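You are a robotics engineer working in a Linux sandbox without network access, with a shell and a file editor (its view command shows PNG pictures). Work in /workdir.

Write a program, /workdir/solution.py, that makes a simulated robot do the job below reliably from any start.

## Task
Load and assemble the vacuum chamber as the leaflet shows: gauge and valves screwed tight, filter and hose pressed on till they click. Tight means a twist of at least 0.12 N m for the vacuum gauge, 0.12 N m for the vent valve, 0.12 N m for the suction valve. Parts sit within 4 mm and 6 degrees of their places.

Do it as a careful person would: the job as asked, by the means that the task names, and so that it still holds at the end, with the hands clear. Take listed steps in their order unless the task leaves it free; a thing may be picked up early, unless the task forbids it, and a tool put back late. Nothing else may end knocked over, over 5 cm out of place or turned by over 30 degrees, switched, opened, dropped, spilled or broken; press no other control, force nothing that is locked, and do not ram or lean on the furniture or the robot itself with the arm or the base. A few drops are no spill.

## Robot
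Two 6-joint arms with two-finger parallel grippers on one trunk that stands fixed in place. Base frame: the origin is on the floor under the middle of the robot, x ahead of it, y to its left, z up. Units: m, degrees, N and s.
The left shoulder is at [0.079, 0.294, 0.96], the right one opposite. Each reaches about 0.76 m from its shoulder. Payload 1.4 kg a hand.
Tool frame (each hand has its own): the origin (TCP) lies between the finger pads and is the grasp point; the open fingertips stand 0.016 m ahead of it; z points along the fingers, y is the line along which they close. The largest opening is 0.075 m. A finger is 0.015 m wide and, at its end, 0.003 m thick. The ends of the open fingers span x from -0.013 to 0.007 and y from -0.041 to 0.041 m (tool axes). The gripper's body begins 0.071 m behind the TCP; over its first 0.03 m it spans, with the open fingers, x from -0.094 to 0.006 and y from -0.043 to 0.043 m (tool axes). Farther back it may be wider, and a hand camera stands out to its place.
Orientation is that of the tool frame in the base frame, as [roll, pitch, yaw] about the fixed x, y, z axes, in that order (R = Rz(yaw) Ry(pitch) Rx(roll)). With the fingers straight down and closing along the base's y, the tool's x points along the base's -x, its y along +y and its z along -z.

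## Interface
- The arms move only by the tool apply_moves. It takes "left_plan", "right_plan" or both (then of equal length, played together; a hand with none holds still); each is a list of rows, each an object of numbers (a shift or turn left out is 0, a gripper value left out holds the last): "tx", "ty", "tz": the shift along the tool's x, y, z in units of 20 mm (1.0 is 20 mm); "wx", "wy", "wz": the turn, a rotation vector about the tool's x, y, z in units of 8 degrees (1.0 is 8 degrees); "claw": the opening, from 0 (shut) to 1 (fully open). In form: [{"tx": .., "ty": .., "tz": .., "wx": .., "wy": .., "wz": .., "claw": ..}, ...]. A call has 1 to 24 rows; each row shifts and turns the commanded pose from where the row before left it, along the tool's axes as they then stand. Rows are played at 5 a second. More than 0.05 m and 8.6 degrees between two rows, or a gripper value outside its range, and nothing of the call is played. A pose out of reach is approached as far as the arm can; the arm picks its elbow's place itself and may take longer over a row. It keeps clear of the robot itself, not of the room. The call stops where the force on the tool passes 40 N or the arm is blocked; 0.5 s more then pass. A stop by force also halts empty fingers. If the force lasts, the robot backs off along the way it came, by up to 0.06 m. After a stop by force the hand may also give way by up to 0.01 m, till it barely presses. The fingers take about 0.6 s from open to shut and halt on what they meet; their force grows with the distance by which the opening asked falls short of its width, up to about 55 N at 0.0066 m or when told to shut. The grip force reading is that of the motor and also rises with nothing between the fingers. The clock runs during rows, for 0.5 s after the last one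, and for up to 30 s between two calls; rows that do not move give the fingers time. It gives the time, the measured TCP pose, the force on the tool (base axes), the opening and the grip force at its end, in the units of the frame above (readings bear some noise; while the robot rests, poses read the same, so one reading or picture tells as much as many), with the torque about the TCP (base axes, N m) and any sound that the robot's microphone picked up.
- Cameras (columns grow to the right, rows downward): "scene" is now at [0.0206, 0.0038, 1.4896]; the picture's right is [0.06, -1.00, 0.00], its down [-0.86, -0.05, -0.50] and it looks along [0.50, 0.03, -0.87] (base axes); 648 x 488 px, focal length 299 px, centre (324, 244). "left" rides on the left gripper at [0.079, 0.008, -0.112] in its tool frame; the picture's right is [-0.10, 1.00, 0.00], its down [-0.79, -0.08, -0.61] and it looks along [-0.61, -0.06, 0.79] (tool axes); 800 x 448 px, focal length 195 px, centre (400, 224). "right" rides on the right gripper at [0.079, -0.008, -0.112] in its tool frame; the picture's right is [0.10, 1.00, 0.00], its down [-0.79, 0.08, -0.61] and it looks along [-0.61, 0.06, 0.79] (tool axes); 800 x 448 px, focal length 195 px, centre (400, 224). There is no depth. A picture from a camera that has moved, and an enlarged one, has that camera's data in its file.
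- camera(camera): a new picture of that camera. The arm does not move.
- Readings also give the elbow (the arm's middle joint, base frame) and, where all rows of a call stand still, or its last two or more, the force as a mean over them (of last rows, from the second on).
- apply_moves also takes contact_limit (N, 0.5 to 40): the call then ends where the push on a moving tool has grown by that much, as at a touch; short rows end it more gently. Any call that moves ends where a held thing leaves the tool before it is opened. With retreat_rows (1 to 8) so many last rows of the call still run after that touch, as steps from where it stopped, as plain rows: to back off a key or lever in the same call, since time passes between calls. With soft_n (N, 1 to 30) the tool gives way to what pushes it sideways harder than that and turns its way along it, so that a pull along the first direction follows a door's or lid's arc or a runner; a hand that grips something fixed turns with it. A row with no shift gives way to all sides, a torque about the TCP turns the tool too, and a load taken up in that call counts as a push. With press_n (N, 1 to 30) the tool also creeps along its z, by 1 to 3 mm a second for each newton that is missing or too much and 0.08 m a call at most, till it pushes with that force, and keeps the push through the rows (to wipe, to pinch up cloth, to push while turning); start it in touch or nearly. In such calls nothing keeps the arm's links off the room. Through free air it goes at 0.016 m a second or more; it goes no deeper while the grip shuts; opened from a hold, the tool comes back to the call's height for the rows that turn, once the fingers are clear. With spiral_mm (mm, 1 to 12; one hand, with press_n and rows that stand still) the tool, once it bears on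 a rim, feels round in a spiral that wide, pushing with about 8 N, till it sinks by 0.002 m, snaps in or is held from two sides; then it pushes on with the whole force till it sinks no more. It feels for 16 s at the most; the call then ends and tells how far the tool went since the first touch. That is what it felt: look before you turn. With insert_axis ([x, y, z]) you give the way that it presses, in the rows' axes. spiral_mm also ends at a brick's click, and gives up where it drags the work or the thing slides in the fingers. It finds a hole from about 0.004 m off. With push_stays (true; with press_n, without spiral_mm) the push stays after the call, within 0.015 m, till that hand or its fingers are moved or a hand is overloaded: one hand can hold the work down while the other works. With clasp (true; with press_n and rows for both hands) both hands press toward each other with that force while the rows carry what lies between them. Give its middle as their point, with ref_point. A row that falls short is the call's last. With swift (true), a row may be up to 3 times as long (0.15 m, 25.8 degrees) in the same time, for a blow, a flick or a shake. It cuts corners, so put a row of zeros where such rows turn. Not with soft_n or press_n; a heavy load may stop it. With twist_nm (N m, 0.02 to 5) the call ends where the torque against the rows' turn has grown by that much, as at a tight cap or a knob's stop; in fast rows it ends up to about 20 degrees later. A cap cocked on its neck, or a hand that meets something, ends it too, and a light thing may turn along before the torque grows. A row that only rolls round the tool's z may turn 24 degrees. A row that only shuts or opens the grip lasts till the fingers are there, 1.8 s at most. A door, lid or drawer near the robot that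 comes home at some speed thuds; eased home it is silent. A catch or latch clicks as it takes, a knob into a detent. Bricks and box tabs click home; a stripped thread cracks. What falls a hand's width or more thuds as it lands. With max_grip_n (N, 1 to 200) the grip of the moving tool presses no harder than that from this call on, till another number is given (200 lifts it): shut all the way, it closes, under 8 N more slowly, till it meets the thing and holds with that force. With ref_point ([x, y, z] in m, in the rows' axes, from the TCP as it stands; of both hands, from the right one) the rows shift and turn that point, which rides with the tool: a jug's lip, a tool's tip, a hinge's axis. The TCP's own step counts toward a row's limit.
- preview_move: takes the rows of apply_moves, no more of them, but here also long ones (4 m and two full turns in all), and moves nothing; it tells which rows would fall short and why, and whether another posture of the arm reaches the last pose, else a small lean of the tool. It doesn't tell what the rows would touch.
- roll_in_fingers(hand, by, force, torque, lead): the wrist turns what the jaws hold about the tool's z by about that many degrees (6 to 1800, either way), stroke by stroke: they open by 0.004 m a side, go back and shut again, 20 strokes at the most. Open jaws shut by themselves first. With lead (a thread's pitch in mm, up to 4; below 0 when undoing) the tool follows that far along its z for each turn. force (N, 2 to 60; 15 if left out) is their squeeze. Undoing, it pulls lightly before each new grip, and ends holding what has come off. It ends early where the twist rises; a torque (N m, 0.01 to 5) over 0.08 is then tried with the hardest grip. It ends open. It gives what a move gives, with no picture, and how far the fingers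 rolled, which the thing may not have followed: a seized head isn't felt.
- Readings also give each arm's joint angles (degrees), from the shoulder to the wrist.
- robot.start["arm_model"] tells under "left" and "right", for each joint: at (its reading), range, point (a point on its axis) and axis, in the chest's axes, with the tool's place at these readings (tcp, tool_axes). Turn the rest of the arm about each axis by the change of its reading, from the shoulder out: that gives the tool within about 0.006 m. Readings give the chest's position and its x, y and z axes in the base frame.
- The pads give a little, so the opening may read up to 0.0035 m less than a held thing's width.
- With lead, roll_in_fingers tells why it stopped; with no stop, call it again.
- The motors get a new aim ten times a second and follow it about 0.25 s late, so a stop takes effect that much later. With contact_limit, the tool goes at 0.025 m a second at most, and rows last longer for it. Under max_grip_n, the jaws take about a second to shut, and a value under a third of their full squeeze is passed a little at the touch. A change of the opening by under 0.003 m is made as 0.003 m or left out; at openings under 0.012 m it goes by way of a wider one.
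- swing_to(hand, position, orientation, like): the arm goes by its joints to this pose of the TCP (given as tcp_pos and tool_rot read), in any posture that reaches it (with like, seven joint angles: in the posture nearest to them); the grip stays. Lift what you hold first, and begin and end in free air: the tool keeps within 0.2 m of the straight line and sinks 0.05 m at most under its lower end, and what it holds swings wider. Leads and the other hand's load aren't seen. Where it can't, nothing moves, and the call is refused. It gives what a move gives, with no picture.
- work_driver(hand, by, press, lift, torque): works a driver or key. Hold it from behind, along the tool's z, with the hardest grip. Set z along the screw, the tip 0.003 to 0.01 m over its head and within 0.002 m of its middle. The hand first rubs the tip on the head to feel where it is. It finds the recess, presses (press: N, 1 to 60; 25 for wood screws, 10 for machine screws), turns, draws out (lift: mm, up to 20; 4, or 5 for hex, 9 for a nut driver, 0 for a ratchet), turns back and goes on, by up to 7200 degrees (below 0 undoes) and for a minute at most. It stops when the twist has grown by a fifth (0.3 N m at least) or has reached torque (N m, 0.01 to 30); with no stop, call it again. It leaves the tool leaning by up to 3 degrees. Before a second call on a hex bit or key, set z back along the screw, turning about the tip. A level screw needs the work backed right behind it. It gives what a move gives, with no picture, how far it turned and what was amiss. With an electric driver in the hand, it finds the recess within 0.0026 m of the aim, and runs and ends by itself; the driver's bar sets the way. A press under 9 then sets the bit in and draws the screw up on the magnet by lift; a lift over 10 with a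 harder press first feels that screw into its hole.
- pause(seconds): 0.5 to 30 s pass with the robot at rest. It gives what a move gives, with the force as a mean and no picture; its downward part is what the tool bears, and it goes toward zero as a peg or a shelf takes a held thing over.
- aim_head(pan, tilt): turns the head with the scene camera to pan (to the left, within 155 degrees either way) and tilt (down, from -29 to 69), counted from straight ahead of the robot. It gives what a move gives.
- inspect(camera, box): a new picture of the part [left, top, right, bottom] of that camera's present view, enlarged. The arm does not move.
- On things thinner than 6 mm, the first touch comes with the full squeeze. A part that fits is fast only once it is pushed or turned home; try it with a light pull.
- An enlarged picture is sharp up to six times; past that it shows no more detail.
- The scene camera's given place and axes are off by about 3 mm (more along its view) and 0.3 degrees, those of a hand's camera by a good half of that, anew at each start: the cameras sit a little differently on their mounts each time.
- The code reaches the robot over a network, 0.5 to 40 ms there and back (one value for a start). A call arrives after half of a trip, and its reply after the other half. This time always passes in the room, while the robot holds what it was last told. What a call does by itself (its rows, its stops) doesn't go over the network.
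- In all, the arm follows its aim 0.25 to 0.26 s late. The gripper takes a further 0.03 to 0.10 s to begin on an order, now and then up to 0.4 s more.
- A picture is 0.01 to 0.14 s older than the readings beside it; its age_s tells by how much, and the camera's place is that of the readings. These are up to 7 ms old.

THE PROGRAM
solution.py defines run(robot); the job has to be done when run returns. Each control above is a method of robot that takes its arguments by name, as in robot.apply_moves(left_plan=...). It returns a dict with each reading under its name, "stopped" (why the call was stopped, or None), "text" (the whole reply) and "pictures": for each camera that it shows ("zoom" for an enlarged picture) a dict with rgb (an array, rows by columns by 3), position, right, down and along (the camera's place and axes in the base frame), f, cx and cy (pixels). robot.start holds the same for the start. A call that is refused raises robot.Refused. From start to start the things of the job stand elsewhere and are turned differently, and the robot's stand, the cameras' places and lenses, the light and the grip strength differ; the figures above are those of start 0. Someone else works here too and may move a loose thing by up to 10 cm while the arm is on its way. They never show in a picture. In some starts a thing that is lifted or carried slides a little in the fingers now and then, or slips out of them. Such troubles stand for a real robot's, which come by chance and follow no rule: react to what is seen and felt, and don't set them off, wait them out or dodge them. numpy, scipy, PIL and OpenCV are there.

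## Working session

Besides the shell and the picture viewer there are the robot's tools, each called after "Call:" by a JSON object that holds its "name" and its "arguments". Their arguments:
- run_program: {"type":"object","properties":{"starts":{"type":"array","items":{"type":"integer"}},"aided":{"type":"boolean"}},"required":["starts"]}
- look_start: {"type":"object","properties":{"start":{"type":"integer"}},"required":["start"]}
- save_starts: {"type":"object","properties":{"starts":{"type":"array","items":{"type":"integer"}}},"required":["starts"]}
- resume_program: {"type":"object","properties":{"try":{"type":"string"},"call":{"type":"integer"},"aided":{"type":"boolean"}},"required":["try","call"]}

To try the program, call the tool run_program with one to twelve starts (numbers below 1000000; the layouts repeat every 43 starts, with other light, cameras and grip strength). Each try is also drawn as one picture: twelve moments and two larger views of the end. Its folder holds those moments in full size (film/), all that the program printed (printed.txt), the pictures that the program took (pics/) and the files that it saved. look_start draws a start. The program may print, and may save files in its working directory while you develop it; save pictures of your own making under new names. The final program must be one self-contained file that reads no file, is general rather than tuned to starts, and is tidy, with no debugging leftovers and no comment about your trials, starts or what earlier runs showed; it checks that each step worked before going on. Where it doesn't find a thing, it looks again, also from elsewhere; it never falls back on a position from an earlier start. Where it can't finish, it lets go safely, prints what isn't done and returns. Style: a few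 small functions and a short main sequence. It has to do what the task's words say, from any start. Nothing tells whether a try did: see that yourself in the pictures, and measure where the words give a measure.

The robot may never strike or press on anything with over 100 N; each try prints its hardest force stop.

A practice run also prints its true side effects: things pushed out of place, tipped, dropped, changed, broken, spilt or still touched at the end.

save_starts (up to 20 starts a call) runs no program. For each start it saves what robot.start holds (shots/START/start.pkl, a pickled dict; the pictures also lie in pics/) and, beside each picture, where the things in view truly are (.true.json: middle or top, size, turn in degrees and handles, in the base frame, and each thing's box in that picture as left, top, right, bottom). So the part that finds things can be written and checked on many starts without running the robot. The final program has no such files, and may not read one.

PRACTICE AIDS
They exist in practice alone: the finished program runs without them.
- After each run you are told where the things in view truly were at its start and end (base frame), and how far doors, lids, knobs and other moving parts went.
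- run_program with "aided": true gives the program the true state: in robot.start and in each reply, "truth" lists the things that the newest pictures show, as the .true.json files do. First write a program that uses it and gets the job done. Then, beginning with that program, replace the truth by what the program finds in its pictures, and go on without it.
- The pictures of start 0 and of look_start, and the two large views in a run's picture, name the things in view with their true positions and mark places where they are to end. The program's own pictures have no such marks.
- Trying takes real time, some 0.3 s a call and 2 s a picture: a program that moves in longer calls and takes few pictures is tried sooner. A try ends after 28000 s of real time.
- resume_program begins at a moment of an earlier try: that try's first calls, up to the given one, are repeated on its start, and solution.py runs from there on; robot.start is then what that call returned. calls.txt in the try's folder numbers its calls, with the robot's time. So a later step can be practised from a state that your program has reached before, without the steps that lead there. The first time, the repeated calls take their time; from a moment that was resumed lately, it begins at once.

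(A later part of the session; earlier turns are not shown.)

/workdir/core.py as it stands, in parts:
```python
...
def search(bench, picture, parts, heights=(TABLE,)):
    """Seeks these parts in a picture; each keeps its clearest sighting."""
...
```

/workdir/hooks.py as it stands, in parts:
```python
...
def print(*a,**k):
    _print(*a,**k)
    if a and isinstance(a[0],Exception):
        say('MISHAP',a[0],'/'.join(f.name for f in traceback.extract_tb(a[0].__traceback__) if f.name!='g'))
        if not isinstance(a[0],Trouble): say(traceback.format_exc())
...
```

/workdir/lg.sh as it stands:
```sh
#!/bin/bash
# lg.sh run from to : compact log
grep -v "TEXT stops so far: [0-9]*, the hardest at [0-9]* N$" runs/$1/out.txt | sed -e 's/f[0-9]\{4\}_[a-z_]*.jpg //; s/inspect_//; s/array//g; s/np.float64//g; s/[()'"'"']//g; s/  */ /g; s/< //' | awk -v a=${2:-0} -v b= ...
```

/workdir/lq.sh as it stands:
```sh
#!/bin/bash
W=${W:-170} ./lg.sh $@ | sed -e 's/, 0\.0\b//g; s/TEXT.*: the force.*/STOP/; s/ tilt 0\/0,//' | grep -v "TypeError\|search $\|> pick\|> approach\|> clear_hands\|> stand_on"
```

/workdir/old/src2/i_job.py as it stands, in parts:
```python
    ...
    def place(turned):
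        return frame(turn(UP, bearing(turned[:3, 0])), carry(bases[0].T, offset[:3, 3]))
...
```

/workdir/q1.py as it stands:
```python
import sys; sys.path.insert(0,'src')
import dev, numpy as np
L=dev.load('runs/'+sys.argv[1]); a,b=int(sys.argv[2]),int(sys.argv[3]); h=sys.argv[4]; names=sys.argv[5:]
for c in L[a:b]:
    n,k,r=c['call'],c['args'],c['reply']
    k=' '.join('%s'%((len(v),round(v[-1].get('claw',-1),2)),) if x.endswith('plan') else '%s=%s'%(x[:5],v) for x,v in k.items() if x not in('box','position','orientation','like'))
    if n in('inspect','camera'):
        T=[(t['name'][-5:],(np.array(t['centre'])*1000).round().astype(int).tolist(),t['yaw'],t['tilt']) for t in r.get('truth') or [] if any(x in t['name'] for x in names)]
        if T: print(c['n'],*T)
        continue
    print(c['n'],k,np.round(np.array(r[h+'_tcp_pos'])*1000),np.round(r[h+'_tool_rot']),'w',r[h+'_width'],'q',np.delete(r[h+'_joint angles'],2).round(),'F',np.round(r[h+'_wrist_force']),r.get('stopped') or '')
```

```bash
cd /workdir && cat > q11.py <<'E'
import glob,re,sys
for f in sorted(glob.glob('runs/0*/out.txt')):
    L=open(f).read().split('\n'); last=''; place=''
    for i,l in enumerate(L):
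        if '< approach' in l and '->' in l: last=l
        if '< inspect_place' in l: place=l
        if '> push_home' in l:
            P=[];click=False
            for m in L[i+1:i+30]:
                if 'press ' in m and ' off ' in m: P.append(m)
                elif 'TEXT' in m: click|=('click' in m or 'snap' in m)
                else: break
            if not P: continue
            nm=re.search(r'approach (\w+)',last); 
            hold=re.search(r'hold (\[.*?\]) -> (\w+) (\[.*?\]) (pitch.*)',last)
            off=[re.search(r'off \[(.*?)\]',p).group(1).split()[-1] for p in P]
            F=[re.search(r'F \[.*, (.*?)\]',p).group(1) for p in P]
            print(f[5:-8],l.split()[0],nm and nm.group(1),hold and ' '.join(hold.group(1,2,4)),'CLICK' if click else '--',' '.join('%s/%.0f'%(o,float(x)) for o,x in zip(off,F)),place.split('true')[-1])
E
python q11.py | sed 's/  */ /g' | cut -c1-220
```

```text
032_start14 [664 filter [-7.8 -2.1 26.7] left pitch -50 yaw -155 CLICK 0.6/0 -1.6/8 -3.8/11 -4.9/17 -5.9/22 
032_start14 [710 coupler [-0.4 -7.8 11. ] left pitch -60 yaw -133 -- 1.7/4 -0.4/11 -0.9/12 -1.9/15 
032_start14 [734 coupler [-0.4 -7.8 11. ] left pitch -60 yaw -133 CLICK 2.2/3 1.4/9 0.7/15 -1.9/23 -5.3/24 -7.4/27 -8.8/30 -2.2/4 
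032_start14 [755 coupler [-0.4 -7.8 11. ] left pitch -60 yaw -133 -- 1./8 0.5/10 0.1/15 -0.3/20 -4.9/25 -7.4/27 -8.1/31 -8.5/37 -1.3/4 
032_start25 [687 coupler [-0.2 -7.8 11. ] left pitch -60 yaw -131 -- 1.1/4 -1.2/10 -2.1/14 -3.8/18 
032_start25 [750 coupler [-0. -7.8 11. ] right pitch 30 yaw -40 CLICK 2.2/3 -0.6/9 -2.5/14 2./2 
034_start14 [709 filter [-7.8 -2.1 26.7] left pitch -50 yaw -150 CLICK -0.8/2 -2.4/5 -4.8/14 
034_start14 [739 coupler [-0.4 -7.8 11. ] left pitch -60 yaw -138 -- 1.8/5 0.1/8 -1.1/14 -2./17 
034_start14 [757 coupler [-0.4 -7.8 11. ] left pitch -60 yaw -138 CLICK -1.4/2 -1.8/8 -2.5/13 -3.2/18 -5.5/23 
034_start25 [710 coupler [-0.3 -7.8 11. ] left pitch -60 yaw -142 -- 2.9/5 0.5/11 -0.9/16 -2.1/19 
034_start25 [786 filter [-8. -0. 26.7] left pitch -50 yaw -150 CLICK -0.4/1 -3.1/10 -5.1/14 
034_start25 [863 coupler [-5.1 -1.6 26.5] right pitch 50 yaw 38 CLICK 1.7/2 -0.9/11 -3.4/17 1.1/-0 
034_start3 [718 filter [-9.1 -0.4 25.3] right pitch -60 yaw 152 CLICK -0.9/2 -2.8/7 -4.7/10 -6.5/14 
034_start5 [880 coupler [-0.4 -7.8 11. ] left pitch -60 yaw -152 -- 0.5/4 -1.3/8 -2.9/14 -3.9/18 
034_start5 [929 filter [-8. 0.3 26.7] right pitch -50 yaw 139 CLICK -0.2/6 -1.5/6 -3.8/17 
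034_start7 [784 filter [-9. -1.6 27.7] right pitch 50 yaw -12 CLICK 1.3/4 -0.5/9 -2.5/15 
034_start7 [819 coupler [-0. -7.8 11. ] left pitch -60 yaw -142 -- 0.8/6 -0.8/6 -2.2/12 -3.7/18 
034_start7 [840 coupler [-0. -7.8 11. ] left pitch -60 yaw -142 CLICK 0.7/2 -0.8/11 -1.3/16 -1.8/18 -5.1/24 
035_start10 [926 filter [-10.3 1.5 13. ] right pitch -60 yaw 140 CLICK 1.5/6 -0.3/9 -1.7/15 
035_start10 [957 coupler [-0.1 -7.8 11. ] left pitch -60 yaw 57 -- 1.5/4 -1.4/10 -2.5/14 -5./21 -6.7/23 -9.5/29 3.4/-0 
035_start10 [1007 coupler [-5.8 -8. 13.6] left pitch -70 yaw 51 CLICK 0.2/5 -1.8/10 -3.4/15 -4.9/19 -8.6/23 
037_start6 [786 filter [-8. -0. 26.7] right pitch -50 yaw -94 CLICK -1.3/4 -2.5/7 -3.6/12 -5.2/16 [-0.7 -0.1 65.6]
038_start1 [815 filter [-8. -0.3 26.7] right pitch -50 yaw -81 CLICK -2./4 -3.7/8 -6.7/14 -9.5/19 [ 0.1 -0.4 65.6]
038_start1 [877 coupler [-0. -6.9 9.8] left pitch -50 yaw -143 -- 1.6/6 -0.1/11 -2./15 -3.8/21 -9./26 -12.5/31 4.4/-0 [-0.1 0.3 68.2]
038_start1 [905 coupler [-0. -6.9 9.8] left pitch -50 yaw -143 -- 2.3/5 -0.1/9 -2.5/19 -4.5/21 -9.6/26 3.9/1 [ 0.1 1.9 68.2]
038_start17 [788 filter [-9.9 -0.3 23.6] right pitch -70 yaw -67 CLICK -0.3/6 -2.1/10 -4.5/16 [ 0.2 -0.6 66.6]
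038_start17 [863 coupler [ 0.1 -6.9 9.8] left pitch -50 yaw -139 -- 5.7/6 3.8/11 2.9/18 0.4/24 0.1/26 -4.6/31 12.7/0 [-0.1 -0. 71.2]
038_start17 [891 coupler [ 0.1 -6.9 9.8] left pitch -50 yaw -139 -- 5.2/8 3.8/13 2.8/19 1.7/22 -3.9/26 -5.1/32 6.4/1 [-0. -0.2 71.2]
038_start21 [726 filter [-10.4 0.8 26. ] right pitch -60 yaw 146 CLICK 0.1/6 -2.2/10 -3.8/14 -6.3/20 [-0.3 0.5 66.6]
038_start21 [860 coupler [ 0.1 -7.8 11. ] left pitch -60 yaw 82 -- 1.1/4 -1.7/11 -2.8/15 -4.3/19 -7.1/26 2.8/-1 [ 0.2 1. 66.2]
038_start21 [883 coupler [ 0.1 -7.8 11. ] left pitch -60 yaw 82 -- 1.1/5 -1.4/10 -2.5/14 -4./18 -6.4/25 -9.1/28 2.9/-1 [ 0.1 1. 66.2]
038_start25 [719 filter [-8. 0.3 26.7] left pitch -50 yaw -142 CLICK -0.1/2 -2.2/10 -3.6/14 -6.6/21 [ 0.4 -0.1 65.6]
038_start25 [755 coupler [-0.3 -7.8 11. ] left pitch -60 yaw -142 -- 2.2/6 0.5/10 -1.1/17 -2.6/24 -4.2/25 11.6/0 [ 0.9 -0.7 69.2]
038_start25 [784 coupler [-0.3 -7.8 11. ] left pitch -60 yaw -142 -- 2.2/5 0.7/12 -0.5/18 -2.5/24 -6.2/26 6./-0 [ 0.6 0.9 69.2]
038_start26 [710 coupler [-1.1 7.7 11. ] left pitch -60 yaw 69 CLICK 0.2/3 -1.9/8 -4.1/13 -6./17 -8.4/23 -11.6/29 [-0.3 0.7 69.2]
038_start3 [757 filter [-7.9 4.5 25.3] right pitch -60 yaw 156 CLICK -0.2/6 -2./12 -3.2/14 -5.6/21 [ 0.5 0.3 65.6]
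038_start3 [792 coupler [ 0.5 -6.9 9.8] left pitch -50 yaw -150 -- 0.6/4 -1.2/9 -2.4/16 -3.4/19 -4.3/24 -9.5/28 5./-1 [ 0.3 0.6 66.2]
038_start3 [816 coupler [ 0.5 -6.9 9.8] left pitch -50 yaw -150 -- 1./5 -0.8/11 -1.9/17 -2.8/20 -7.6/23 0.3/2 [-0.8 0.6 67.2]
038_start3 [918 coupler [ 0. 0. 10.] left pitch -10 yaw -150 -- 4.9/8 3.4/15 1.9/19 -4.3/25 -4.9/26 -5.9/32 4.3/4 [-0.5 -0. 72.2]
038_start3 [945 coupler [ 0. 0. 10.] left pitch -10 yaw -150 -- 5.4/8 3.8/14 2.1/18 -3.8/24 -4.3/26 4.9/0 [-0.1 1.1 71.2]
038_start3 [986 coupler [ 0. 0. 10.] left pitch -10 yaw -150 CLICK -3.5/1 -3.7/5 -4.4/11 -5.4/16 -7.1/21 [ 0.5 1. 71.2]
038_start30 [770 filter [-7.8 -2. 26.7] right pitch -50 yaw 158 CLICK 0.4/5 -1.6/8 -3.5/15 [-0.2 0.8 66.6]
038_start30 [826 coupler [ 0.4 -7.8 11. ] left pitch -60 yaw -143 -- -0.5/5 -2.4/8 -4.4/16 -5.1/19 -8./23 -12.2/27 11.5/0 [ 0.5 0.2 66.2]
038_start30 [864 coupler [ 0.4 -7.8 11. ] left pitch -60 yaw -143 CLICK -0.6/6 -1.7/6 -3.1/12 -4.9/18 -7.4/22 -12.7/28 [ 0.3 1.7 66.2]
038_start31 [745 filter [-8. -0.4 26.7] right pitch -50 yaw 153 CLICK -1.8/2 -3.6/7 -4.7/11 -6.4/15 [-0.4 -0.8 65.6]
038_start31 [822 coupler [-0.9 -7.7 11. ] left pitch -60 yaw -157 -- 0.2/4 -2.2/11 -3.2/14 -4.9/21 1.1/1 [-0.1 1.3 66.2]
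038_start31 [852 coupler [-0.9 -7.7 11. ] left pitch -60 yaw -157 -- -0.4/6 -2.5/12 -3.5/16 -5.1/19 1.1/0 [-0.2 0.5 65.2]
038_start31 [972 coupler [ 3.5 -10.7 10.6] left pitch -70 yaw 67 CLICK 0.5/4 -1.8/9 -2.9/14 -4.5/18 -8.7/23 [-0.2 -0.5 65.2]
038_start6 [802 filter [-8.8 -2.3 25.2] right pitch -60 yaw 157 CLICK -0.6/3 -2.2/8 -3.5/12 -5./15 [ 0.4 -0. 65.6]
038_start6 [880 coupler [ 2.8 -10.9 10.6] left pitch -70 yaw 67 -- -0.3/4 -2.3/7 -3.3/13 -5.1/18 -7.2/22 -8.6/28 1.7/-0 [-0.2 -0.6 66.2]
038_start6 [911 coupler [ 2.8 -10.9 10.6] left pitch -70 yaw 67 -- -1.1/3 -3.6/10 -5./16 -6.1/17 -7.1/23 -9.6/27 0.3/2 [-0.3 -0.4 66.2]
```

```bash
cd /workdir && sed -i 's/grep -v "TypeError/grep -v "TEXT stops so far: [0-9]*$\\|TypeError/' lq.sh && W=190 ./lq.sh 038_start3 820 998 | grep -v "press \|load left\|chamber left"; echo; W=190 ./lq.sh 038_start30 860 878; python q1.py 038_start30 868 878 left lid
```

```text
[822 1572s] TEXT left hand out of reach, approached as far as the arm can: row 1 row 1: the arm would meet the robots body; short by 0.006 m and 1.0 degrees | stops so far: 1
[825 1574s] > line_up left lid
[828 1574s] place left lid foot [ 0.6 2.1 91.3] true [ 1.9 2.2 92.2]
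[832 1579s] place left lid foot [-1.2 1.2 90.1] true [-0. 1.2 91.2]
[837 1588s] place left lid foot [-0.4 -0. 88.1] true [ 1. 0.3 89.2]
[843 1595s] place left lid foot [-0.6 -0.3 64. ] true [-0. 0.3 66.2]
[846 1599s] > take_hold coupler
[850 1612s] part left coupler [0.66], [1.6 7.8 4.3] tilt 7/6
[853 1622s] part left coupler [0.58], [ 5.9 10.3 2.3] tilt 99/6
[855 1628s] part left coupler [0.51], [ 4.8 12. 2.9] tilt 100/6
[855 1628s] home_in True
[855 1628s] approach ? ValueErrormatmul: Input operand 0 does not have enough dim
[859 1635s] > push_home left lid
[859 1635s] TROUBLE in push_home a pose is out of the left arms reach
[859 1635s] MISHAP a pose is out of the left arms reach do_stage/attempt/attempt/press_on/push_home/line/line/aims_along
[859 1635s] > put_back left
[862 1643s] STOP
[877 1653s] search coupler 0.58 [0.7 8.5 3.7] tilt 17/31
[877 1653s] survey pump ? leaf 6 pot 5 hold 4 coup 8
[877 1653s] STATE 877 coupler
[879 1688s] part left coupler [0.76], [ 3.6 10.2 3.9] tilt 31/31
[881 1694s] part left coupler [0.81], [2.7 9.5 5.9] tilt 31/31
[883 1698s] part left coupler [0.82], [2.9 9.8 5.8] tilt 31/31
[883 1698s] home_in True
[883 1698s] approach coupler left [354. 82. 905.] pitch -38 yaw -132 cost 1.7 open 46 hold [ 0. 0. 10.] -> left [357. 83. 911.] pitch -10 yaw -150
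[888 1713s] > line_up left lid
[891 1713s] place left lid foot [ -1.8 -0.1 105.5] true [ 3.2 -1.8 108.1]
[897 1725s] place left lid foot [ 4.9 -2.6 88.9] true [ 5.5 -2.8 92.2]
[902 1733s] place left lid foot [-1. -0.9 89.7] true [-0.5 -0.9 92.2]
[907 1741s] place left lid foot [ 2.6 -1.1 89.5] true [ 2.5 0.3 91.2]
[912 1749s] place left lid foot [-0. 0.7 87.7] true [ 0.4 1. 89.2]
[918 1755s] place left lid foot [-0.1 0.4 69.8] true [-0.5 -0. 72.2]
[918 1755s] > push_home left lid
[925 1762s] TEXT left hand out of reach, approached as far as the arm can: row 1 row 1: the arm would meet the robots body; short by 0.026 m and 5.0 degrees | stops so far: 1
[928 1765s] > line_up left lid
[931 1765s] place left lid foot [ 2. 1.8 95.3] true [ 2.9 2.2 96.2]
[936 1772s] place left lid foot [ 0.5 -0.8 88.5] true [ 1. 0.2 91.2]
[940 1777s] place left lid foot [-0.8 -0. 89.7] true [ 0. 0.1 92.2]
[945 1781s] place left lid foot [-0.7 0.6 70.1] true [-0.1 1.1 71.2]
[945 1781s] > push_home left lid
[951 1787s] TEXT left hand out of reach, approached as far as the arm can: row 1 row 1: the arm would meet the robots body; short by 0.006 m and 1.0 degrees | stops so far: 1
[954 1790s] > line_up left lid
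[957 1790s] place left lid foot [ 1.1 -0.8 90. ] true [ 1.9 -1.2 92.2]
[961 1794s] place left lid foot [ 1.2 -0.7 89.7] true [ 1.8 -0.2 92.2]
[965 1798s] place left lid foot [ 0.6 -0.1 89.3] true [ 1.6 1. 92.2]
[970 1803s] place left lid foot [-0.4 0.7 70.2] true [ 0.5 1. 71.2]
[973 1807s] > take_hold coupler
[975 1811s] part left coupler [0.49], [ 5.1 11.6 11.1] tilt 9/6
[977 1819s] part left coupler [0.51], [-3.2 14.2 7.9] tilt 13/6
[979 1827s] part left coupler [0.67], [0. 9.7 2.8] tilt 5/6
[982 1837s] part left coupler [0.72], [0.1 9.4 0.8] tilt 6/6
[982 1837s] home_in True
[982 1837s] approach ? ValueErrormatmul: Input operand 0 does not have enough dim
[986 1844s] > push_home left lid
[991 1848s] TEXT heard: snap | stops so far: 1
[996 1853s] > true_up lid
[996 1853s] DONE coupler cpu 499
[997 1864s] cpu 498
[998 1864s] END chamber pot [0. 0. 0.] -90.0 0
[998 1864s] END cup carrier [ 1. 0. -2.] -89.0 0
[998 1864s] END silicone cup [ 0. 42. -3.] -170.0 0
[998 1864s] END silicone cup [ 2. -42. -3.] -1.0 0
[998 1864s] END rim gasket [-1. 0. 39.] -89.0 0
[998 1864s] END chamber lid [-1. 1. 60.] -95.0 0
[998 1864s] END vacuum gauge [55. -4. 85.] -36.0 0
[998 1864s] END vent valve [-31. -45. 88.] 103.0 0
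[998 1864s] END suction valve [-26. 52. 88.] -115.0 0
[998 1864s] END air filter [-33. -45. 120.] 149.0 0
[998 1864s] END hose coupler [-24. 52. 120.] 27.0 0
[998 1864s] END fittings holder [ 40. -327. -30.] 137.0 0

[862 1590s] load left [0.78], [ 0.1 -7.4 5.1] tilt 1/2, w 20.7
[863 1590s] chamber left lid [0.61], [-1.1 -1.3 37.5] yaw -85.5/-86.0, rel [-49.1 -27.8 64.3]
[864 1590s] place left lid foot [-0.4 -0.2 64.5] true [ 0.3 1.7 66.2]
[864 1590s] > push_home left lid
[865 1591s] press 3 off [-0.2 -0.4 -0.6] deg 1.1 F [-3.4, -1.4, 5.7] w 20.7 None
[866 1592s] press 7 off [-0.5 -2.2 -1.7] deg 0.9 F [0.8, 0.7, 6.3] w 20.7 None
[867 1593s] press 11 off [-0.4 -2.5 -3.1] deg 1.0 F [-2.6, 0.2, 12.4] w 20.7 None
[868 1594s] press 15 off [-0.8 -2.5 -4.9] deg 1.6 F [-2.5, -1.2, 17.7] w 20.7 None
[869 1595s] press 19 off [-2.2 -2.6 -7.4] deg 1.9 F [-2.9, 1.5, 22.1] w 20.7 None
[870 1596s] TEXT heard: snap | stops so far: 1
[870 1596s] press 23 off [ -3.4 -2.6 -12.7] deg 2.5 F [-3.5, 0.1, 28.0] w 20.9 None
[875 1601s] > true_up lid
[875 1601s] DONE coupler cpu 350
[876 1607s] TEXT heard: thud | stops so far: 1
[877 1611s] cpu 350
[878 1611s] END chamber pot [0. 0. 0.] -86.0 0
[878 1611s] END cup carrier [ 1. 1. -2.] 94.0 0
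[878 1611s] END silicone cup [-3. 43. -3.] -18.0 0
[878 1611s] END silicone cup [ 4. -40. -3.] 23.0 0
[878 1611s] END rim gasket [ 0. 0. 39.] -79.0 0
[878 1611s] END chamber lid [-21. 186. -22.] -12.0 0
[878 1611s] END vacuum gauge [ -9. 241. 3.] -137.0 0
[878 1611s] END vent valve [ 20. 149. 6.] -101.0 0
[878 1611s] END suction valve [-75. 170. 6.] -149.0 0
[878 1611s] END air filter [ 21. 148. 38.] -161.0 0
[878 1611s] END hose coupler [-74. 168. 38.] -87.0 0
868 (2, -1) [377. 127. 907.] [168. -62.  33.] w 0.0207 q [  56.   17.  139.   -2.  149. -113.] F [-2. -1. 18.] 
869 (2, -1) [376. 127. 905.] [168. -61.  33.] w 0.0207 q [  56.   17.  139.   -3.  149. -113.] F [-3.  2. 22.] 
870 (3, -1) [375. 127. 899.] [169. -61.  32.] w 0.0209 q [  56.   18.  140.   -3.  148. -114.] F [-4.  0. 28.] 
871 (4, -1) [376. 128. 912.] [168. -63.  34.] w 0.0211 q [  56.   17.  139.   -2.  151. -113.] F [-1. -0.  4.] 
872 (1, -1) [376. 129. 912.] [168. -63.  34.] w 0.0211 q [  56.   17.  139.   -2.  151. -113.] F [ 1. -2. -2.] 
873 (2, 0.44) max_g=200 [376. 129. 912.] [168. -63.  34.] w 0.0331 q [  56.   17.  139.   -1.  151. -112.] F [-1.  1. -1.] 
874 (9, -1) [366. 133. 963.] [-176.  -56.   18.] w 0.0331 q [  56.    4.  131.   28.  144. -113.] F [ -1.  -0. -10.] 
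875 ('r lid', [397, 118, 873], -77.0, 25)
876 (24, -1) [336. 455. 980.] [152.  -8. 145.] w 0.0331 q [-11.  -0. 112.  53. 115. -51.] F [-3.  0. -1.] 
877 (20, -1) [183. 564. 997.] [ 180.   14. -116.] w 0.0331 q [-65.   0. 100.  66.  90.  -0.] F [-0. -1. -1.] 
```

```bash
cd /workdir && W=190 ./lq.sh 038_start8 0 90;  ls runs/038_start8/*.jpg | head -30
```

```text
[12 6s] survey carr 3 gask 3 pump ? leaf ? firs 2 seco 1 lid 3 pot 4 hold 2 gaug 35 suct 3 vent 5 filt 1 coup 11
[21 52s] calibrate left [-0.1, 0.9, -0.2, -4.6, 1.4, 4. ], [3.3, 5.7, 5.9]
[30 70s] calibrate right [-0.8, 0.5, 0.1, -0.1, -2. , 1.1], [-0.5, 1.3, 1.1]
[30 70s] STATE 30 carrier
[32 73s] part left carrier [0.72], [-3. 5.4 3.9] tilt 0/0
[35 81s] part left carrier [0.73], [-2.9 5.1 3.9] tilt 0/0
[35 81s] home_in True
[35 81s] approach carrier left [326. 267. 800.] pitch 20 yaw -2 cost 0.6 open 39 hold [ 0. 0. 57.] -> left [471. 17. 803.] pitch 20 yaw -15
[39 86s] load left [0.71], [-2.7 5.6 4.4] w 14.5
[40 91s] > line_up left pot
[41 91s] load left [0.69], [-2.1 -1.3 1.8] tilt 1/1, w 14.5
[42 91s] chamber left pot [0.58], [-3.1 -1. 3.2] yaw -90.0/-90.0, rel [-33.7 38.4 105.1]
[42 91s] place left pot False
[49 112s] load left [0.72], [-3.9 1.2 1.1] w 14.5
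[50 112s] chamber left pot [0.54], [-4.2 0.7 3.8] yaw -90.0/-90.0, rel [ 3.5 0.5 92.8]
[50 112s] place left pot False
[54 123s] load left [0.7], [-4. 0.6 1.6] w 14.5
[55 123s] chamber left pot [0.54], [-4.1 0.5 3.8] yaw -90.0/-90.0, rel [-0.1 0.1 94.3]
[55 123s] place left pot False
[60 133s] chamber left pot [0.52], [-3.6 1.3 4. ] yaw -90.0/-90.0, None
[61 133s] sits left carrier pot True, [0.58], [-3.8 1.3 1.5] [-1. , -1.9, 0. ]
[61 133s] DONE carrier cpu 34
[61 133s] STATE 61 first cup
[65 146s] part right first cup [0.56], [-5.4 2.7 0.4] tilt 0/0
[68 155s] TROUBLE in part the first cup is not where it was
[68 155s] part right first cup [0.22], [-5.4 2.7 0.4] tilt 0/0
[68 155s] TROUBLE in home_in the first cup is not where it was
[68 155s] home_in None
[68 155s] TROUBLE in approach the first cup is not where it was
[68 155s] MISHAP the first cup is not where it was do_stage/attempt/attempt/load_cup/seat/bring/fetch/approach/home_in/part
[82 166s] survey gask 3 pump ? leaf 12 firs 1 seco 1 lid 3 pot 3 hold 2 gaug 35 suct 3 vent 5 filt 1 coup 11
[82 166s] STATE 82 second cup
[85 200s] part right second cup [0.56], [-5.2 2.8 0.3] tilt 0/0
[89 212s] TROUBLE in part the second cup is not where it was
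[89 212s] part right second cup [0.42], [-5.2 2.8 0.3] tilt 0/0
[89 212s] TROUBLE in home_in the second cup is not where it was
[89 212s] home_in None
[89 212s] TROUBLE in approach the second cup is not where it was
[89 212s] MISHAP the second cup is not where it was do_stage/attempt/attempt/load_cup/seat/bring/fetch/approach/home_in/part
runs/038_start8/f0032_part_carrier.jpg
runs/038_start8/f0035_part_carrier.jpg
runs/038_start8/f0039_load_carrier.jpg
runs/038_start8/f0041_load_carrier.jpg
runs/038_start8/f0042_base_pot.jpg
runs/038_start8/f0049_load_carrier.jpg
runs/038_start8/f0050_base_pot.jpg
runs/038_start8/f0054_load_carrier.jpg
runs/038_start8/f0055_base_pot.jpg
runs/038_start8/f0060_base_pot.jpg
runs/038_start8/f0061_sits_carrier.jpg
runs/038_start8/f0065_part_first_cup.jpg
runs/038_start8/f0068_part_first_cup.jpg
runs/038_start8/f0085_part_second_cup.jpg
runs/038_start8/f0089_part_second_cup.jpg
runs/038_start8/f0106_part_first_cup.jpg
runs/038_start8/f0123_part_second_cup.jpg
runs/038_start8/f0126_part_second_cup.jpg
runs/038_start8/f0143_part_first_cup.jpg
runs/038_start8/f0160_part_second_cup.jpg
runs/038_start8/f0162_part_second_cup.jpg
runs/038_start8/f0179_part_first_cup.jpg
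runs/038_start8/f0196_part_second_cup.jpg
runs/038_start8/f0199_part_second_cup.jpg
```

```bash
cd /workdir && cat mont.py | head -20; python mont.py v/a.png runs/038_start8/f0065_part_first_cup.jpg runs/038_start8/f0068_part_first_cup.jpg runs/038_start8/f0085_part_second_cup.jpg runs/038_start8/f0089_part_second_cup.jpg runs/038_start8/f0106_part_first_cup.jpg runs/038_start8/f0126_part_second_cup.jpg 2>&1 | tail -3; cat case.py st.py; cat src/h_find.py
```

```text
import sys, cv2, numpy as np
def mont(files, out, cols=2, scale=1.0):
    ims=[cv2.imread(f) if isinstance(f,str) else f for f in files]
    ims=[cv2.resize(i,None,fx=scale,fy=scale,interpolation=cv2.INTER_CUBIC if scale>1 else cv2.INTER_AREA) if scale!=1 else i for i in ims]
    h=max(i.shape[0] for i in ims); w=max(i.shape[1] for i in ims)
    rows=(len(ims)+cols-1)//cols
    M=np.zeros((rows*h,cols*w,3),np.uint8)
    for k,i in enumerate(ims):
        M[(k//cols)*h:(k//cols)*h+i.shape[0],(k%cols)*w:(k%cols)*w+i.shape[1]]=i
    cv2.imwrite(out,M)
if __name__=='__main__':
    mont(sys.argv[4:],sys.argv[1],int(sys.argv[2]),float(sys.argv[3]))
    mont(sys.argv[4:],sys.argv[1],int(sys.argv[2]),float(sys.argv[3]))
                                  ~~~^^^^^^^^^^^^^
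ValueError: invalid literal for int() with base 10: 'runs/038_start8/f0065_part_first_cup.jpg'
"""replays saved look calls offline"""
import sys,io,pickle,glob; sys.path.insert(0,'/workdir/src')
import core,dev; from core import *
G=vars(core)
class L(pickle.Unpickler):
    def persistent_load(s,n): return G.get(n)
TRUE={'pot':'chamber pot','carrier':'cup carrier','first cup':'silicone cup','second cup':'silicone cup','gasket':'rim gasket','lid':'chamber lid','gauge':'vacuum gauge','filter':'air filter','coupler':'hose coupler','holder':'fittings holder'}
def load(f):
    name,blob,taken,truth=pickle.load(open(f,'rb')); B,a,k,_=L(io.BytesIO(blob)).load()
    pics=[Picture(cv2.imdecode(p,1),f_,c,Body(T)) for p,f_,c,T in taken]; it=iter(pics*3)
    Arm.look=lambda s,points=None: next(it)
    return name,B,a,k,pics,truth
def err(p,truth):
    t=min([t for t in truth if t['name']==TRUE.get(p.name,p.name)],key=lambda t:length(t['centre']-p.middle)); return ((p.middle-t['centre'])*1000).round(1)
def overlay(pic,B,parts): return dev.draw(pic,[Outline(pic,b,B.blockers()) for b in parts],gain=min(2.5,110/np.median(pic.rgb)))
import mock; from mock import *
def state(run,n):
    B,tag=L(open('runs/%s/state_%d.pkl'%(run,n),'rb')).load(); mock.B=B
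    for a in B.arms: a.robot=None
    return B,tag
# ---------------------------------------------------------------- finding the parts

CELL = 0.002
CLEAR = 0.42
PERCHES = {'pot': [], 'carrier': [6], 'first cup': [10], 'second cup': [10], 'gasket': [74.5], 'lid': [83], 'filter': [100, 150], 'coupler': [100, 150]}


def likeness(picture, pixels, colours):
    """For each of these colours, how much each of a grid of pixels looks like it (0 to 1)."""
    seen, maps = picture.inside(pixels, 1), picture.sample(pixels) - picture.cast
    grey = seen & (np.abs(maps[..., 1:]) < 0.12).all(-1)
    maps[..., 0] = np.clip(maps[..., 0] - np.median(maps[grey, 0] if grey.any() else maps[..., 0]), -0.65, 0.75)

    def like(colour):
        if colour == 'edge':
            return np.tanh(8 * np.hypot(*np.gradient(maps[..., 0])))
        mean, width = np.float32(COLOURS[colour])
        return np.exp(-0.5 * (((maps - mean) / width) ** 2).sum(-1))
    return {colour: like(colour) * seen for colour in colours}


def square(middle, pitch, half):
    return middle + pitch * np.stack(np.meshgrid(*[np.arange(-half, half + 1)] * 2), -1)


def plan_view(picture, z, colour):
    """The points of a grid over the bench at that height, and how much each looks like this colour."""
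    points = np.stack(np.meshgrid(np.arange(0.12, 0.86, CELL), np.arange(-0.64, 0.74, CELL), [z], indexing='ij'), -1)[:, :, 0]
    small = picture.reduced(picture.on_level(picture.size / 2, z), 1.6 / CELL)
    return points, likeness(small, small.project(points), [colour])[colour]


def unblocked(picture, points, blockers):
    """Which of these points are seen with none of the blockers on the line of sight."""
    rays = unit(points - picture.camera.p).reshape(-1, 3)
    return np.all([np.ones(len(rays), bool), *(body.hit(picture.camera.p, rays)[0] > 8 for body in blockers)], 0).reshape(points.shape[:-1])


def patches(picture, mark, floor, blockers):
    """Where the picture shows patches like this mark, the clearest first."""
    colour, height, inner, outer, _ = mark
    points, like = plan_view(picture, floor + height / 1000, colour)
    n = int((outer + 12) / 1000 / CELL)
    r = np.hypot(*np.mgrid[-n:n + 1, -n:n + 1]) * CELL * 1000
    within, around = (r >= inner) & (r <= outer), (r > outer + 3) & (r < outer + 12)
    response = cv2.filter2D(like, -1, within / within.sum() - 0.5 * around / around.sum(), borderType=cv2.BORDER_CONSTANT)
    peaks = (response == ndimage.maximum_filter(response, min(n, 20) - 2)) & (response > 0.06)
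    points = points[peaks][np.argsort(-response[peaks])]
    return points[unblocked(picture, points, blockers)]


def trace(picture, part, T, grid):
    """For each colour of the part, which pixels of the grid would show it."""
    colours = Body(T, part.solids).hit(picture.camera.p, picture.rays(grid.reshape(-1, 2)))[1].reshape(*grid.shape[:2], 3)
    return {c: np.float32((colours == COLOURS[c][0]).all(-1)) for c in part.colours}


def paint(picture, part, T, grid):
    """A quicker trace for parts without hollows."""
    labels, eye = np.full(grid.shape[:2], 99, np.uint8), carry(inv(T), picture.camera.p)
    for solid in part.solids if part.level else sorted(part.solids, key=lambda s: -length(s.corners.mean(0) - eye)):
        cells = (picture.project(carry(T, solid.corners)) - grid[0, 0]) / (grid[1, 1] - grid[0, 0])
        cv2.fillConvexPoly(labels, cv2.convexHull(np.int32(cells * 16)), list(COLOURS).index(solid.colour), shift=4)
    return {c: np.float32(labels == list(COLOURS).index(c)) for c in part.colours}


def in_view(picture, grid, point, blockers):
    """Which pixels of a grid show what is as far off as this point."""
    eye, rays = picture.camera.p, picture.rays(grid.reshape(-1, 2))
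    return np.all([picture.inside(grid).ravel(), *(body.hit(eye, rays)[0] > length(point - eye) for body in blockers)], 0).reshape(grid.shape[:2])


def match(picture, part, centre, turns, reach, blockers):
    """The pose within reach of centre, in one of these orientations, in which the part's colours match best."""
    cell = part.radius / 24
    picture = picture.reduced(centre, 2 / cell)
    middle, pitch, slack = picture.project(centre), cell * picture.scale(centre), int(reach / cell)
    grid, wider = square(middle, pitch, 30), square(middle, pitch, 30 + slack)
    shown = part.level or in_view(picture, wider[::2, ::2], centre, blockers).repeat(2, 0).repeat(2, 1)[:-1, :-1]
    like = {colour: np.where(shown, seen, np.float32(0.25)) for colour, seen in likeness(picture, wider, part.colours).items()}
    best, strict = (-np.inf, None), part.level and part.holds
    for R in turns:
        masks = (trace if len(turns) == 1 else paint)(picture, part, frame(R, centre - R @ part.pivot), grid)
        areas = [(cv2.matchTemplate(like[c], mask, cv2.TM_CCORR), mask.sum() + 1e-3) for c, mask in masks.items()]
        _, score, _, place = cv2.minMaxLoc(sum(n ** 0.3 * np.log(0.05 + np.abs(met) / n) if strict else met - 0.25 * n for met, n in areas))
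        if score > best[0]:
            best = score, frame(R, picture.on_level(middle + pitch * (np.array(place) - slack), centre[2]) - R @ part.pivot)
    return best[1]


def colour_share(picture, part, blockers):
    """How well the part's colours are seen where they should be (0 to 1); small patches count nearly as much as large ones."""
    picture = picture.reduced(part.middle, 60 / part.radius)
    grid = square(picture.project(part.middle), part.radius / 30 * picture.scale(part.middle), 36)
    like, shown = likeness(picture, grid, part.colours), in_view(picture, grid, part.middle, blockers)
    masks = {c: (mask > 0) & shown for c, mask in trace(picture, part, part.T, grid).items()}
    shares = [(np.log(0.05 + like[c][mask].mean()), mask.sum() ** 0.3) for c, mask in masks.items() if mask.sum() > 12]
    return float(np.exp(sum(s * w for s, w in shares) / sum(w for _, w in shares))) if shares else 0.7 * (not masks)


def resting_turns(part, tilts):
    """The orientations in which a part may lie, at these tilts."""
    if part.level:
        return [turn(UP, spin) for spin in part.spins]
    return [turn(UP, yaw) @ turn([0, 1, 0], tilt) @ turn(UP, spin)
            for tilt in tilts for yaw in (range(0, 360, 15) if tilt % 180 else [0]) for spin in part.spins[::6]]


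def spin_to_fit(picture, part, blockers=(), within=180):
    """Turns a part about its axis to where its edges agree best with the picture."""
    start, small = part.T, picture.reduced(part.middle, 60 / part.radius)

    def score(spin):
        part.T = spun(start, spin)
        outline = Outline(small, part, blockers)
        return (outline.agreement() - 0.3) * outline.weight.sum()
    spins = wrap(np.array(part.spins), len(part.spins) * part.spins.step)
    part.T = spun(start, max(spins[np.abs(spins) <= within], key=score))


def put_down(picture, part, floor, supports):
    """Slides a part along the line of sight to the lowest place over the floor where it is clear of the supports."""
    sight = part.middle - picture.camera.p
    part.T = shifted(part.T, sight / sight[2] * (floor - (part.p[2] if part.level else part.hull[:, 2].min())))
    while not part.level and clearance(carry(part.T, part.skin), 0, supports, 0) < -0.003:
        part.T = shifted(part.T, sight / sight[2] * 0.002)


def doubt_of(part, sideways=5, height=3):
    return spread(12 if not part.level else 0.5 if part.p[2] < TABLE + 0.04 else 6, 12 if len(part.spins) > 1 or not part.level else 0, sideways, height)


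def settle(picture, part, blockers, reach, within=180):
    """Fits a part that is no more than reach (mm) off to the picture; tells how well it fits (0 to 1)."""
    fit(picture, part, doubt_of(part, max(reach, 5)), blockers, (reach, reach / 2))
    if part.holds and len(part.spins) > 1 and within:
        spin_to_fit(picture, part, blockers, within)
    fit(picture, part, doubt_of(part, 3, 2), blockers, (2, 1, 0.5) if picture.scale(part.middle) > 3000 else (2, 1))
    return (agreement(picture, part, blockers) * colour_share(picture, part, blockers)) ** 0.5


def try_at(picture, part, point, reach, floor, blockers, tilts):
    """Seeks a part, however it is turned, near this point; tells how well it fits."""
    centre = flat(point) + (floor + part.pivot[2]) * UP if part.level else picture.on_level(picture.project(point), floor + 0.014)
    turns = resting_turns(part, tilts)
    part.T = match(picture, part, centre, turns, reach, blockers) if part.colours else frame(turns[0], centre - part.pivot)
    return settle(picture, part, blockers, max(3, 60 * part.radius)) if colour_share(picture, part, blockers) > 0.15 else 0.0


def off_sight(picture, part, point):
    """How far a point lies from the line of sight to a part."""
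    return length(np.cross(unit(part.middle - picture.camera.p), point - picture.camera.p))


def overlap(picture, part, other):
    """Whether a sighting of a part is only the other part seen again."""
    if part.level:
        return off_sight(picture, part, other.middle) < 0.5 * max(part.radius, other.radius)
    return unblocked(picture, carry(part.T, part.skin), [other]).mean() < 0.35


def locate(picture, parts, others, floor=TABLE):
    """Seeks parts that lie at this height, apart from the others; the clearest sightings count first."""
    found = []
    for part in parts:
        for mark in part.marks:
            for point in patches(picture, mark, floor, others)[:4 if part.level else 10]:
                score = try_at(picture, part, point, mark[4] / 1000, floor, others, part.rests)
                refuted = any(off_sight(picture, part, place) < 0.015 for place in part.refuted)
                found.append((score * (0.65 if refuted else 1), part, part.T))
        part.T, part.score = None, 0
    for score, part, T in sorted(found, key=lambda sighting: -sighting[0]):
        if part.T is None and score > 0.25:
            part.T, part.score = T, score
            if any(overlap(picture, part, other) for other in others + parts if other is not part and other.T is not None):
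                part.T, part.score = None, 0


def scan(robot, name, camera=None):
    """A sharp picture of the bench, put together from enlarged pieces of a camera's view."""
    wide = Picture.of(robot.camera(camera=name)['pictures'][name])
    wide.camera = camera or wide.camera
    size, rgb = wide.size // 4, cv2.resize(wide.rgb, None, fx=4, fy=4, interpolation=cv2.INTER_LINEAR)
    pixels = wide.project([(x, y, TABLE) for x in np.arange(0.18, 0.75, 0.04) for y in np.arange(-0.56, 0.66, 0.04)])
    for left, top in (np.unique(pixels[wide.inside(pixels)] // size, axis=0) * size).astype(int).tolist():
        right, bottom = (size + (left, top)).tolist()
        piece = robot.inspect(camera=name, box=[left, top, right, bottom])['pictures']['zoom']['rgb']
        window = rgb[4 * top:4 * bottom, 4 * left:4 * right]
        window[:] = cv2.convertScaleAbs(cv2.resize(piece, window.shape[1::-1]), alpha=np.median(window) / max(np.median(piece), 1))
    bottom = int(np.clip(pixels[:, 1].max() + 30, 30, wide.size[1]))
    return Picture(rgb[:4 * bottom], 4 * wide.f, 4 * wide.centre + 1.5, wide.camera)


def perches(part):
    """The heights in and on the chamber at which a part may have been left."""
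    return [TABLE + height / 1000 for height in PERCHES.get(part.name, [100])]


def search(bench, picture, parts, heights=(TABLE,)):
    """Seeks these parts in a picture; each keeps its clearest sighting."""
    for floor, group in product(heights, [[part] for part in parts if part.level] + [[part for part in parts if not part.level]]):
        supports = [part for part in [bench.parts['holder'], *bench.chamber() * (floor > TABLE)]
                    if part.T is not None and all(part.marks != sought.marks for sought in group)]
        former = [(part.score, part.T) for part in group]
        locate(picture, group, bench.known(*supports, *group), floor)
        for part, (score, T) in zip(group, former):
            if part.score > max(score, (CLEAR if part.level else 0.5) * (floor > TABLE)):
                put_down(picture, part, floor, supports)
            else:
                part.score, part.T = score, T


def off_its_seat(picture, lid):
    """Whether the lid, as it has just been seen, lies beside the gasket's middle; or, if it has not been seen there, on the bench."""
    if lid.score <= CLEAR:
        locate(picture, [lid], [])
        return lid.score > CLEAR
    fits, gasket = [], Body(None, lid.base.solids)
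    for gasket.T in (lid.base.T, frame(p=lid.p - 0.0085 * UP)):
        fit(picture, gasket, spread(0.3, 0, 5, 1), [], (6, 3, 1.5))
        fits.append((agreement(picture, gasket), length(flat(gasket.p - lid.p))))
    return max(fits)[1] > 0.007


def follow_chamber(bench, picture):
    """Finds the chamber again, with all that is in and on it."""
    chamber, lid = bench.chamber(), bench.parts['lid']
    guide = next(bench.parts[name] for name in ('lid', 'gasket', 'pot') if bench.parts[name] in chamber)
    before, score = guide.T, guide.score
    locate(picture, [guide], [], before[2, 3])
    if guide is lid and off_its_seat(picture, lid):
        lid.base = None
        return
    shift = flat(guide.p - before[:3, 3]) if guide.score > CLEAR else np.zeros(3)
    guide.T, guide.score = before, score
    bench.shift_chamber(shift * (length(shift) > 0.005))
    moved = length(shift) > 0.015
    for part in [part for part in chamber if part.level and len(part.spins) > 1][-1:] if moved or guide is lid else ():
        before = part.T
        spin_to_fit(picture, part, chamber, 60)
        for other in chamber:
            if other is not part and (moved or other.base is lid):
                other.T = part.T @ inv(before) @ other.T


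def find_hose(bench, picture):
    """Notes where the hose runs, apart from its end at the coupler."""
    points, like = plan_view(picture, TABLE + 0.008, 'blue')
    blue = like > 0.3
    points = points[ndimage.binary_opening(blue, np.ones((2, 2))) & ~ndimage.binary_dilation(ndimage.binary_opening(blue, np.ones((9, 9))), iterations=5)]
    points = points[unblocked(picture, points, [part for part in bench.known() if 'blue' in part.colours or part.name == 'leaflet'])]
    for part in bench.known():
        if 'blue' in part.colours and not part.level:
            points = points[np.linalg.norm(points - part.middle, axis=1) > 0.04]
    bench.hose = Cloud(points)


def front_of(picture, pot):
    """The bearing of the pot's label, if that is toward the robot, else of the robot."""
    bearings = np.arange(110, 250, 0.5)
    wall = np.array([[pot.p + 0.08 * heading(b) + z * UP for b in bearings] for z in np.arange(0.03, 0.056, 0.002)])
    yellow = ((picture.sample(picture.project(wall)) - picture.cast)[..., 2] > 0.3).mean(0)
    label = np.convolve(np.minimum(yellow, 0.5) - 0.25, np.ones(101), 'same')
    return bearings[label.argmax()] if label.max() > 12 else 180


def find_room(bench, picture):
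    """Notes bare spots on the bench, among the things."""
    points, like = plan_view(picture, TABLE, 'edge')
    bare = ndimage.maximum_filter(ndimage.uniform_filter(like, 4), 31) < 0.45
    places = [part.middle[:2] for part in bench.known() if part.score > CLEAR or part.level] + ([] if bench.area is None else list(bench.area.points))
    if len(places) < 4:
        raise Trouble('the parts are not seen')
    bench.area, spots = Delaunay(places), points[::18, ::18][bare[::18, ::18]]
    bench.spots = spots[(bench.area.find_simplex(spots[:, None, :2] + ring_points(0.02, 0, 4)[:, :2]) >= 0).all(1)]


def survey(bench):
    """Finds everything anew with the head's camera; a part that is hidden from it is taken to lie where a hand's camera has seen it."""
    with suppress(Trouble):
        park(bench)
    picture, pot = scan(bench.robot, 'scene'), bench.parts['pot']
    former = {part: part.T for part in bench.known() if part.score > CLEAR and not part.level}
    for part in bench.known(*bench.chamber()):
        part.T, part.score = None, 0
    if pot.T is not None:
        follow_chamber(bench, picture)
    search(bench, picture, [part for part in bench.parts.values() if part.T is None and part.base is None])
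    for part in bench.parts.values():
        if part.holds and not part.base and part.score < CLEAR:
            search(bench, picture, [part], perches(part))
        if part in former and part.score < CLEAR and unblocked(picture, carry(former[part], part.skin), bench.chamber()).mean() < 0.7:
            part.T, part.score = former[part], CLEAR + 0.01
    if bench.chamber() == [pot]:
        pot.T = frame(turn(UP, front_of(picture, pot) + 90), pot.p)
    find_hose(bench, picture)
    find_room(bench, picture)
    return picture


def look_from(bench, arm, x, y):
    """A sharp picture of the bench from the camera of a hand, taken over this place."""
    park(bench, *(other for other in bench.arms if other is not arm))
    travel(bench, arm, tool_down([x, y * SIDE[arm.hand], TABLE + 0.23], 0, 20 + 150 * max(0, x - 0.45)))
    return scan(bench.robot, arm.hand, Body(arm.tool @ arm.eye))


def follow_hose(bench, coupler):
    """If the hose runs in under the trunk, takes its unseen end to be there."""
    inmost = min(bench.hose.points, key=lambda point: point[0], default=None)
    if inmost is not None and inmost[0] < 0.225:
        coupler.T = lying_at(coupler, inmost - [0.06, 0, 0], SIDEWAYS[:3, :3])


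def look_for(bench, part):
    """Seeks a part that has not been seen clearly, from nearer and from other sides, on the bench and on the chamber."""
    for (x, y), arm in product(((0.58, 0.2), (0.42, 0.42), (0.36, 0.12)), bench.arms):
        if part.score > CLEAR or part.base:
            break
        with suppress(Trouble):
            search(bench, look_from(bench, arm, x, y), [part], [TABLE, *perches(part)])
    if part.spare and part.score < CLEAR and not part.base:
        follow_hose(bench, part)
    if part.T is None:
        raise Trouble(f'the {part.name} is nowhere to be seen')
    part.score = max(part.score, CLEAR + 0.01)


def wrist_guess(arm, picture, parts, blockers):
    """Offsets of the wrist's joints that bring the parts' outlines near to the picture's edges."""
    outlines = [Outline(picture, part, blockers) for part in parts]
    points, normals, contrast = [np.vstack(x)[::3] for x in zip(*((o.points(), o.normals(), unit(o.contrast)) for o in outlines))]
    coarse = picture.reduced(points.mean(0), picture.scale(points.mean(0)) / 3)

    def score(offsets):
        arm.set_errors(np.r_[0, 0, 0, offsets, np.zeros(9)])
        picture.camera.T = arm.tool @ arm.eye
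        pixels = coarse.project(points)[None]
        return np.tanh(3 * ((coarse.sample(pixels + 0.6 * normals) - coarse.sample(pixels - 0.6 * normals))[0] * contrast).sum(1)).sum()
    score(max(product(np.arange(-6, 6.1, 1.2), repeat=3), key=score))


def calibrate(bench, arm):
    """Learns the arm's errors from how its camera sees the large parts."""
    parts, sightings, side = [part for part in bench.known() if part.level and part.holds], [], -SIDE[arm.hand]

    def misfit(errors):
        arm.set_errors(errors * ERROR_SPREAD)
        misses = [errors]
        for q, read, points, seen in sightings:
            local = carry(inv(arm.corrected(q, read) @ arm.eye), points)
            misses.append(np.cross(local, unit(seen)).ravel() / 0.001 * (6 / len(points)) ** 0.5)
        return np.concatenate(misses)

    for x, y, yaw, pitch in ((0.42, 0.14, 25, 15), (0.42, 0.1, 95, 5), (0.45, 0.08, 35, 40), (0.42, 0.16, -50, 5)):
        travel(bench, arm, tool_down([x, -side * y, TABLE + 0.18], side * yaw, pitch))
        picture, hand = arm.look(), arm.bodies()[:1]
        if not sightings:
            wrist_guess(arm, picture, parts, [*hand, *parts])
        fit(picture, picture.camera, spread(1, 1, 5, 5), hand, (10, 5, 2.5), parts)
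        outlines = [o for o in (Outline(picture, part, [*hand, *parts]) for part in parts) if o.agreement() > 0.4]
        if len(outlines) > 1:
            points = np.vstack([o.points()[::8] for o in outlines])
            sightings.append((arm.q, arm.read, points, carry(inv(picture.camera.T), points)))
            misfit(least_squares(misfit, arm.errors / ERROR_SPREAD, diff_step=1e-3, x_scale=1.0).x)
    if len(sightings) < 2:
        raise Trouble(f'the {arm.hand} camera does not see the parts')
    park(bench, arm)
```

```bash
cd /workdir && D=runs/038_start8; python mont.py v/a.png 3 0.6 $D/f0065_part_first_cup.jpg $D/f0068_part_first_cup.jpg $D/f0085_part_second_cup.jpg $D/f0089_part_second_cup.jpg $D/f0106_part_first_cup.jpg $D/f0126_part_second_cup.jpg; sed -n 1,200p src/d_fit.py | grep -n "def agreement" -A14
```

```text
130:    def agreement(self):
131-        return float(np.average(self.seen(), weights=self.weight)) if len(self.local) >= 8 else 0.0
132-
133-    def evidence(self):
134-        """The length of outline, as the camera sees it, that is found; less some for what is missed."""
135-        sight = unit(self.local[:, :3] - carry(inv(self.body.T), self.picture.camera.p))
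136-        lengths = self.spacing * np.linalg.norm(np.cross(sight, self.local[:, 3:]), axis=1)
137-        return float(lengths * self.weight @ (self.seen() - 0.15)) if len(self.local) else 0.0
138-
139-
140:def agreement(picture, body, blockers=()):
141-    return Outline(picture.reduced(body.middle, 3500), body, blockers).agreement()
142-
143-
144-def best_shift(picture, bodies, blockers, likely, doubt):
145-    """The shift, within some doubt (m) of the likely one, that lays the bodies' outlines best on edges; and the share that is missed."""
146-    shifts = np.mgrid[-9:9.1:0.75, -9:9.1:0.75, -7.5:7.6:1.5].reshape(3, -1).T / 1000 @ align(UP, picture.camera.p - bodies[0].middle).T
147-    score, total = np.zeros(len(shifts)), 0
148-    for body in bodies:
149-        outline = Outline(picture.reduced(body.middle, 3000), body, blockers)
150-        if len(outline.local):
151-            steps = np.rint(np.float32(shifts + likely) @ np.float32(outline.slopes().T)).astype(np.int32)
152-            reach, weight = np.abs(steps).max(), outline.weight * outline.spacing / 0.005
153-            clear = ndimage.gaussian_filter1d(crests(outline.response(reach + 1)), 1.2) * 3
154-            score, total = score + clear[np.arange(len(clear)), steps + reach] @ weight, total + weight.sum()
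```

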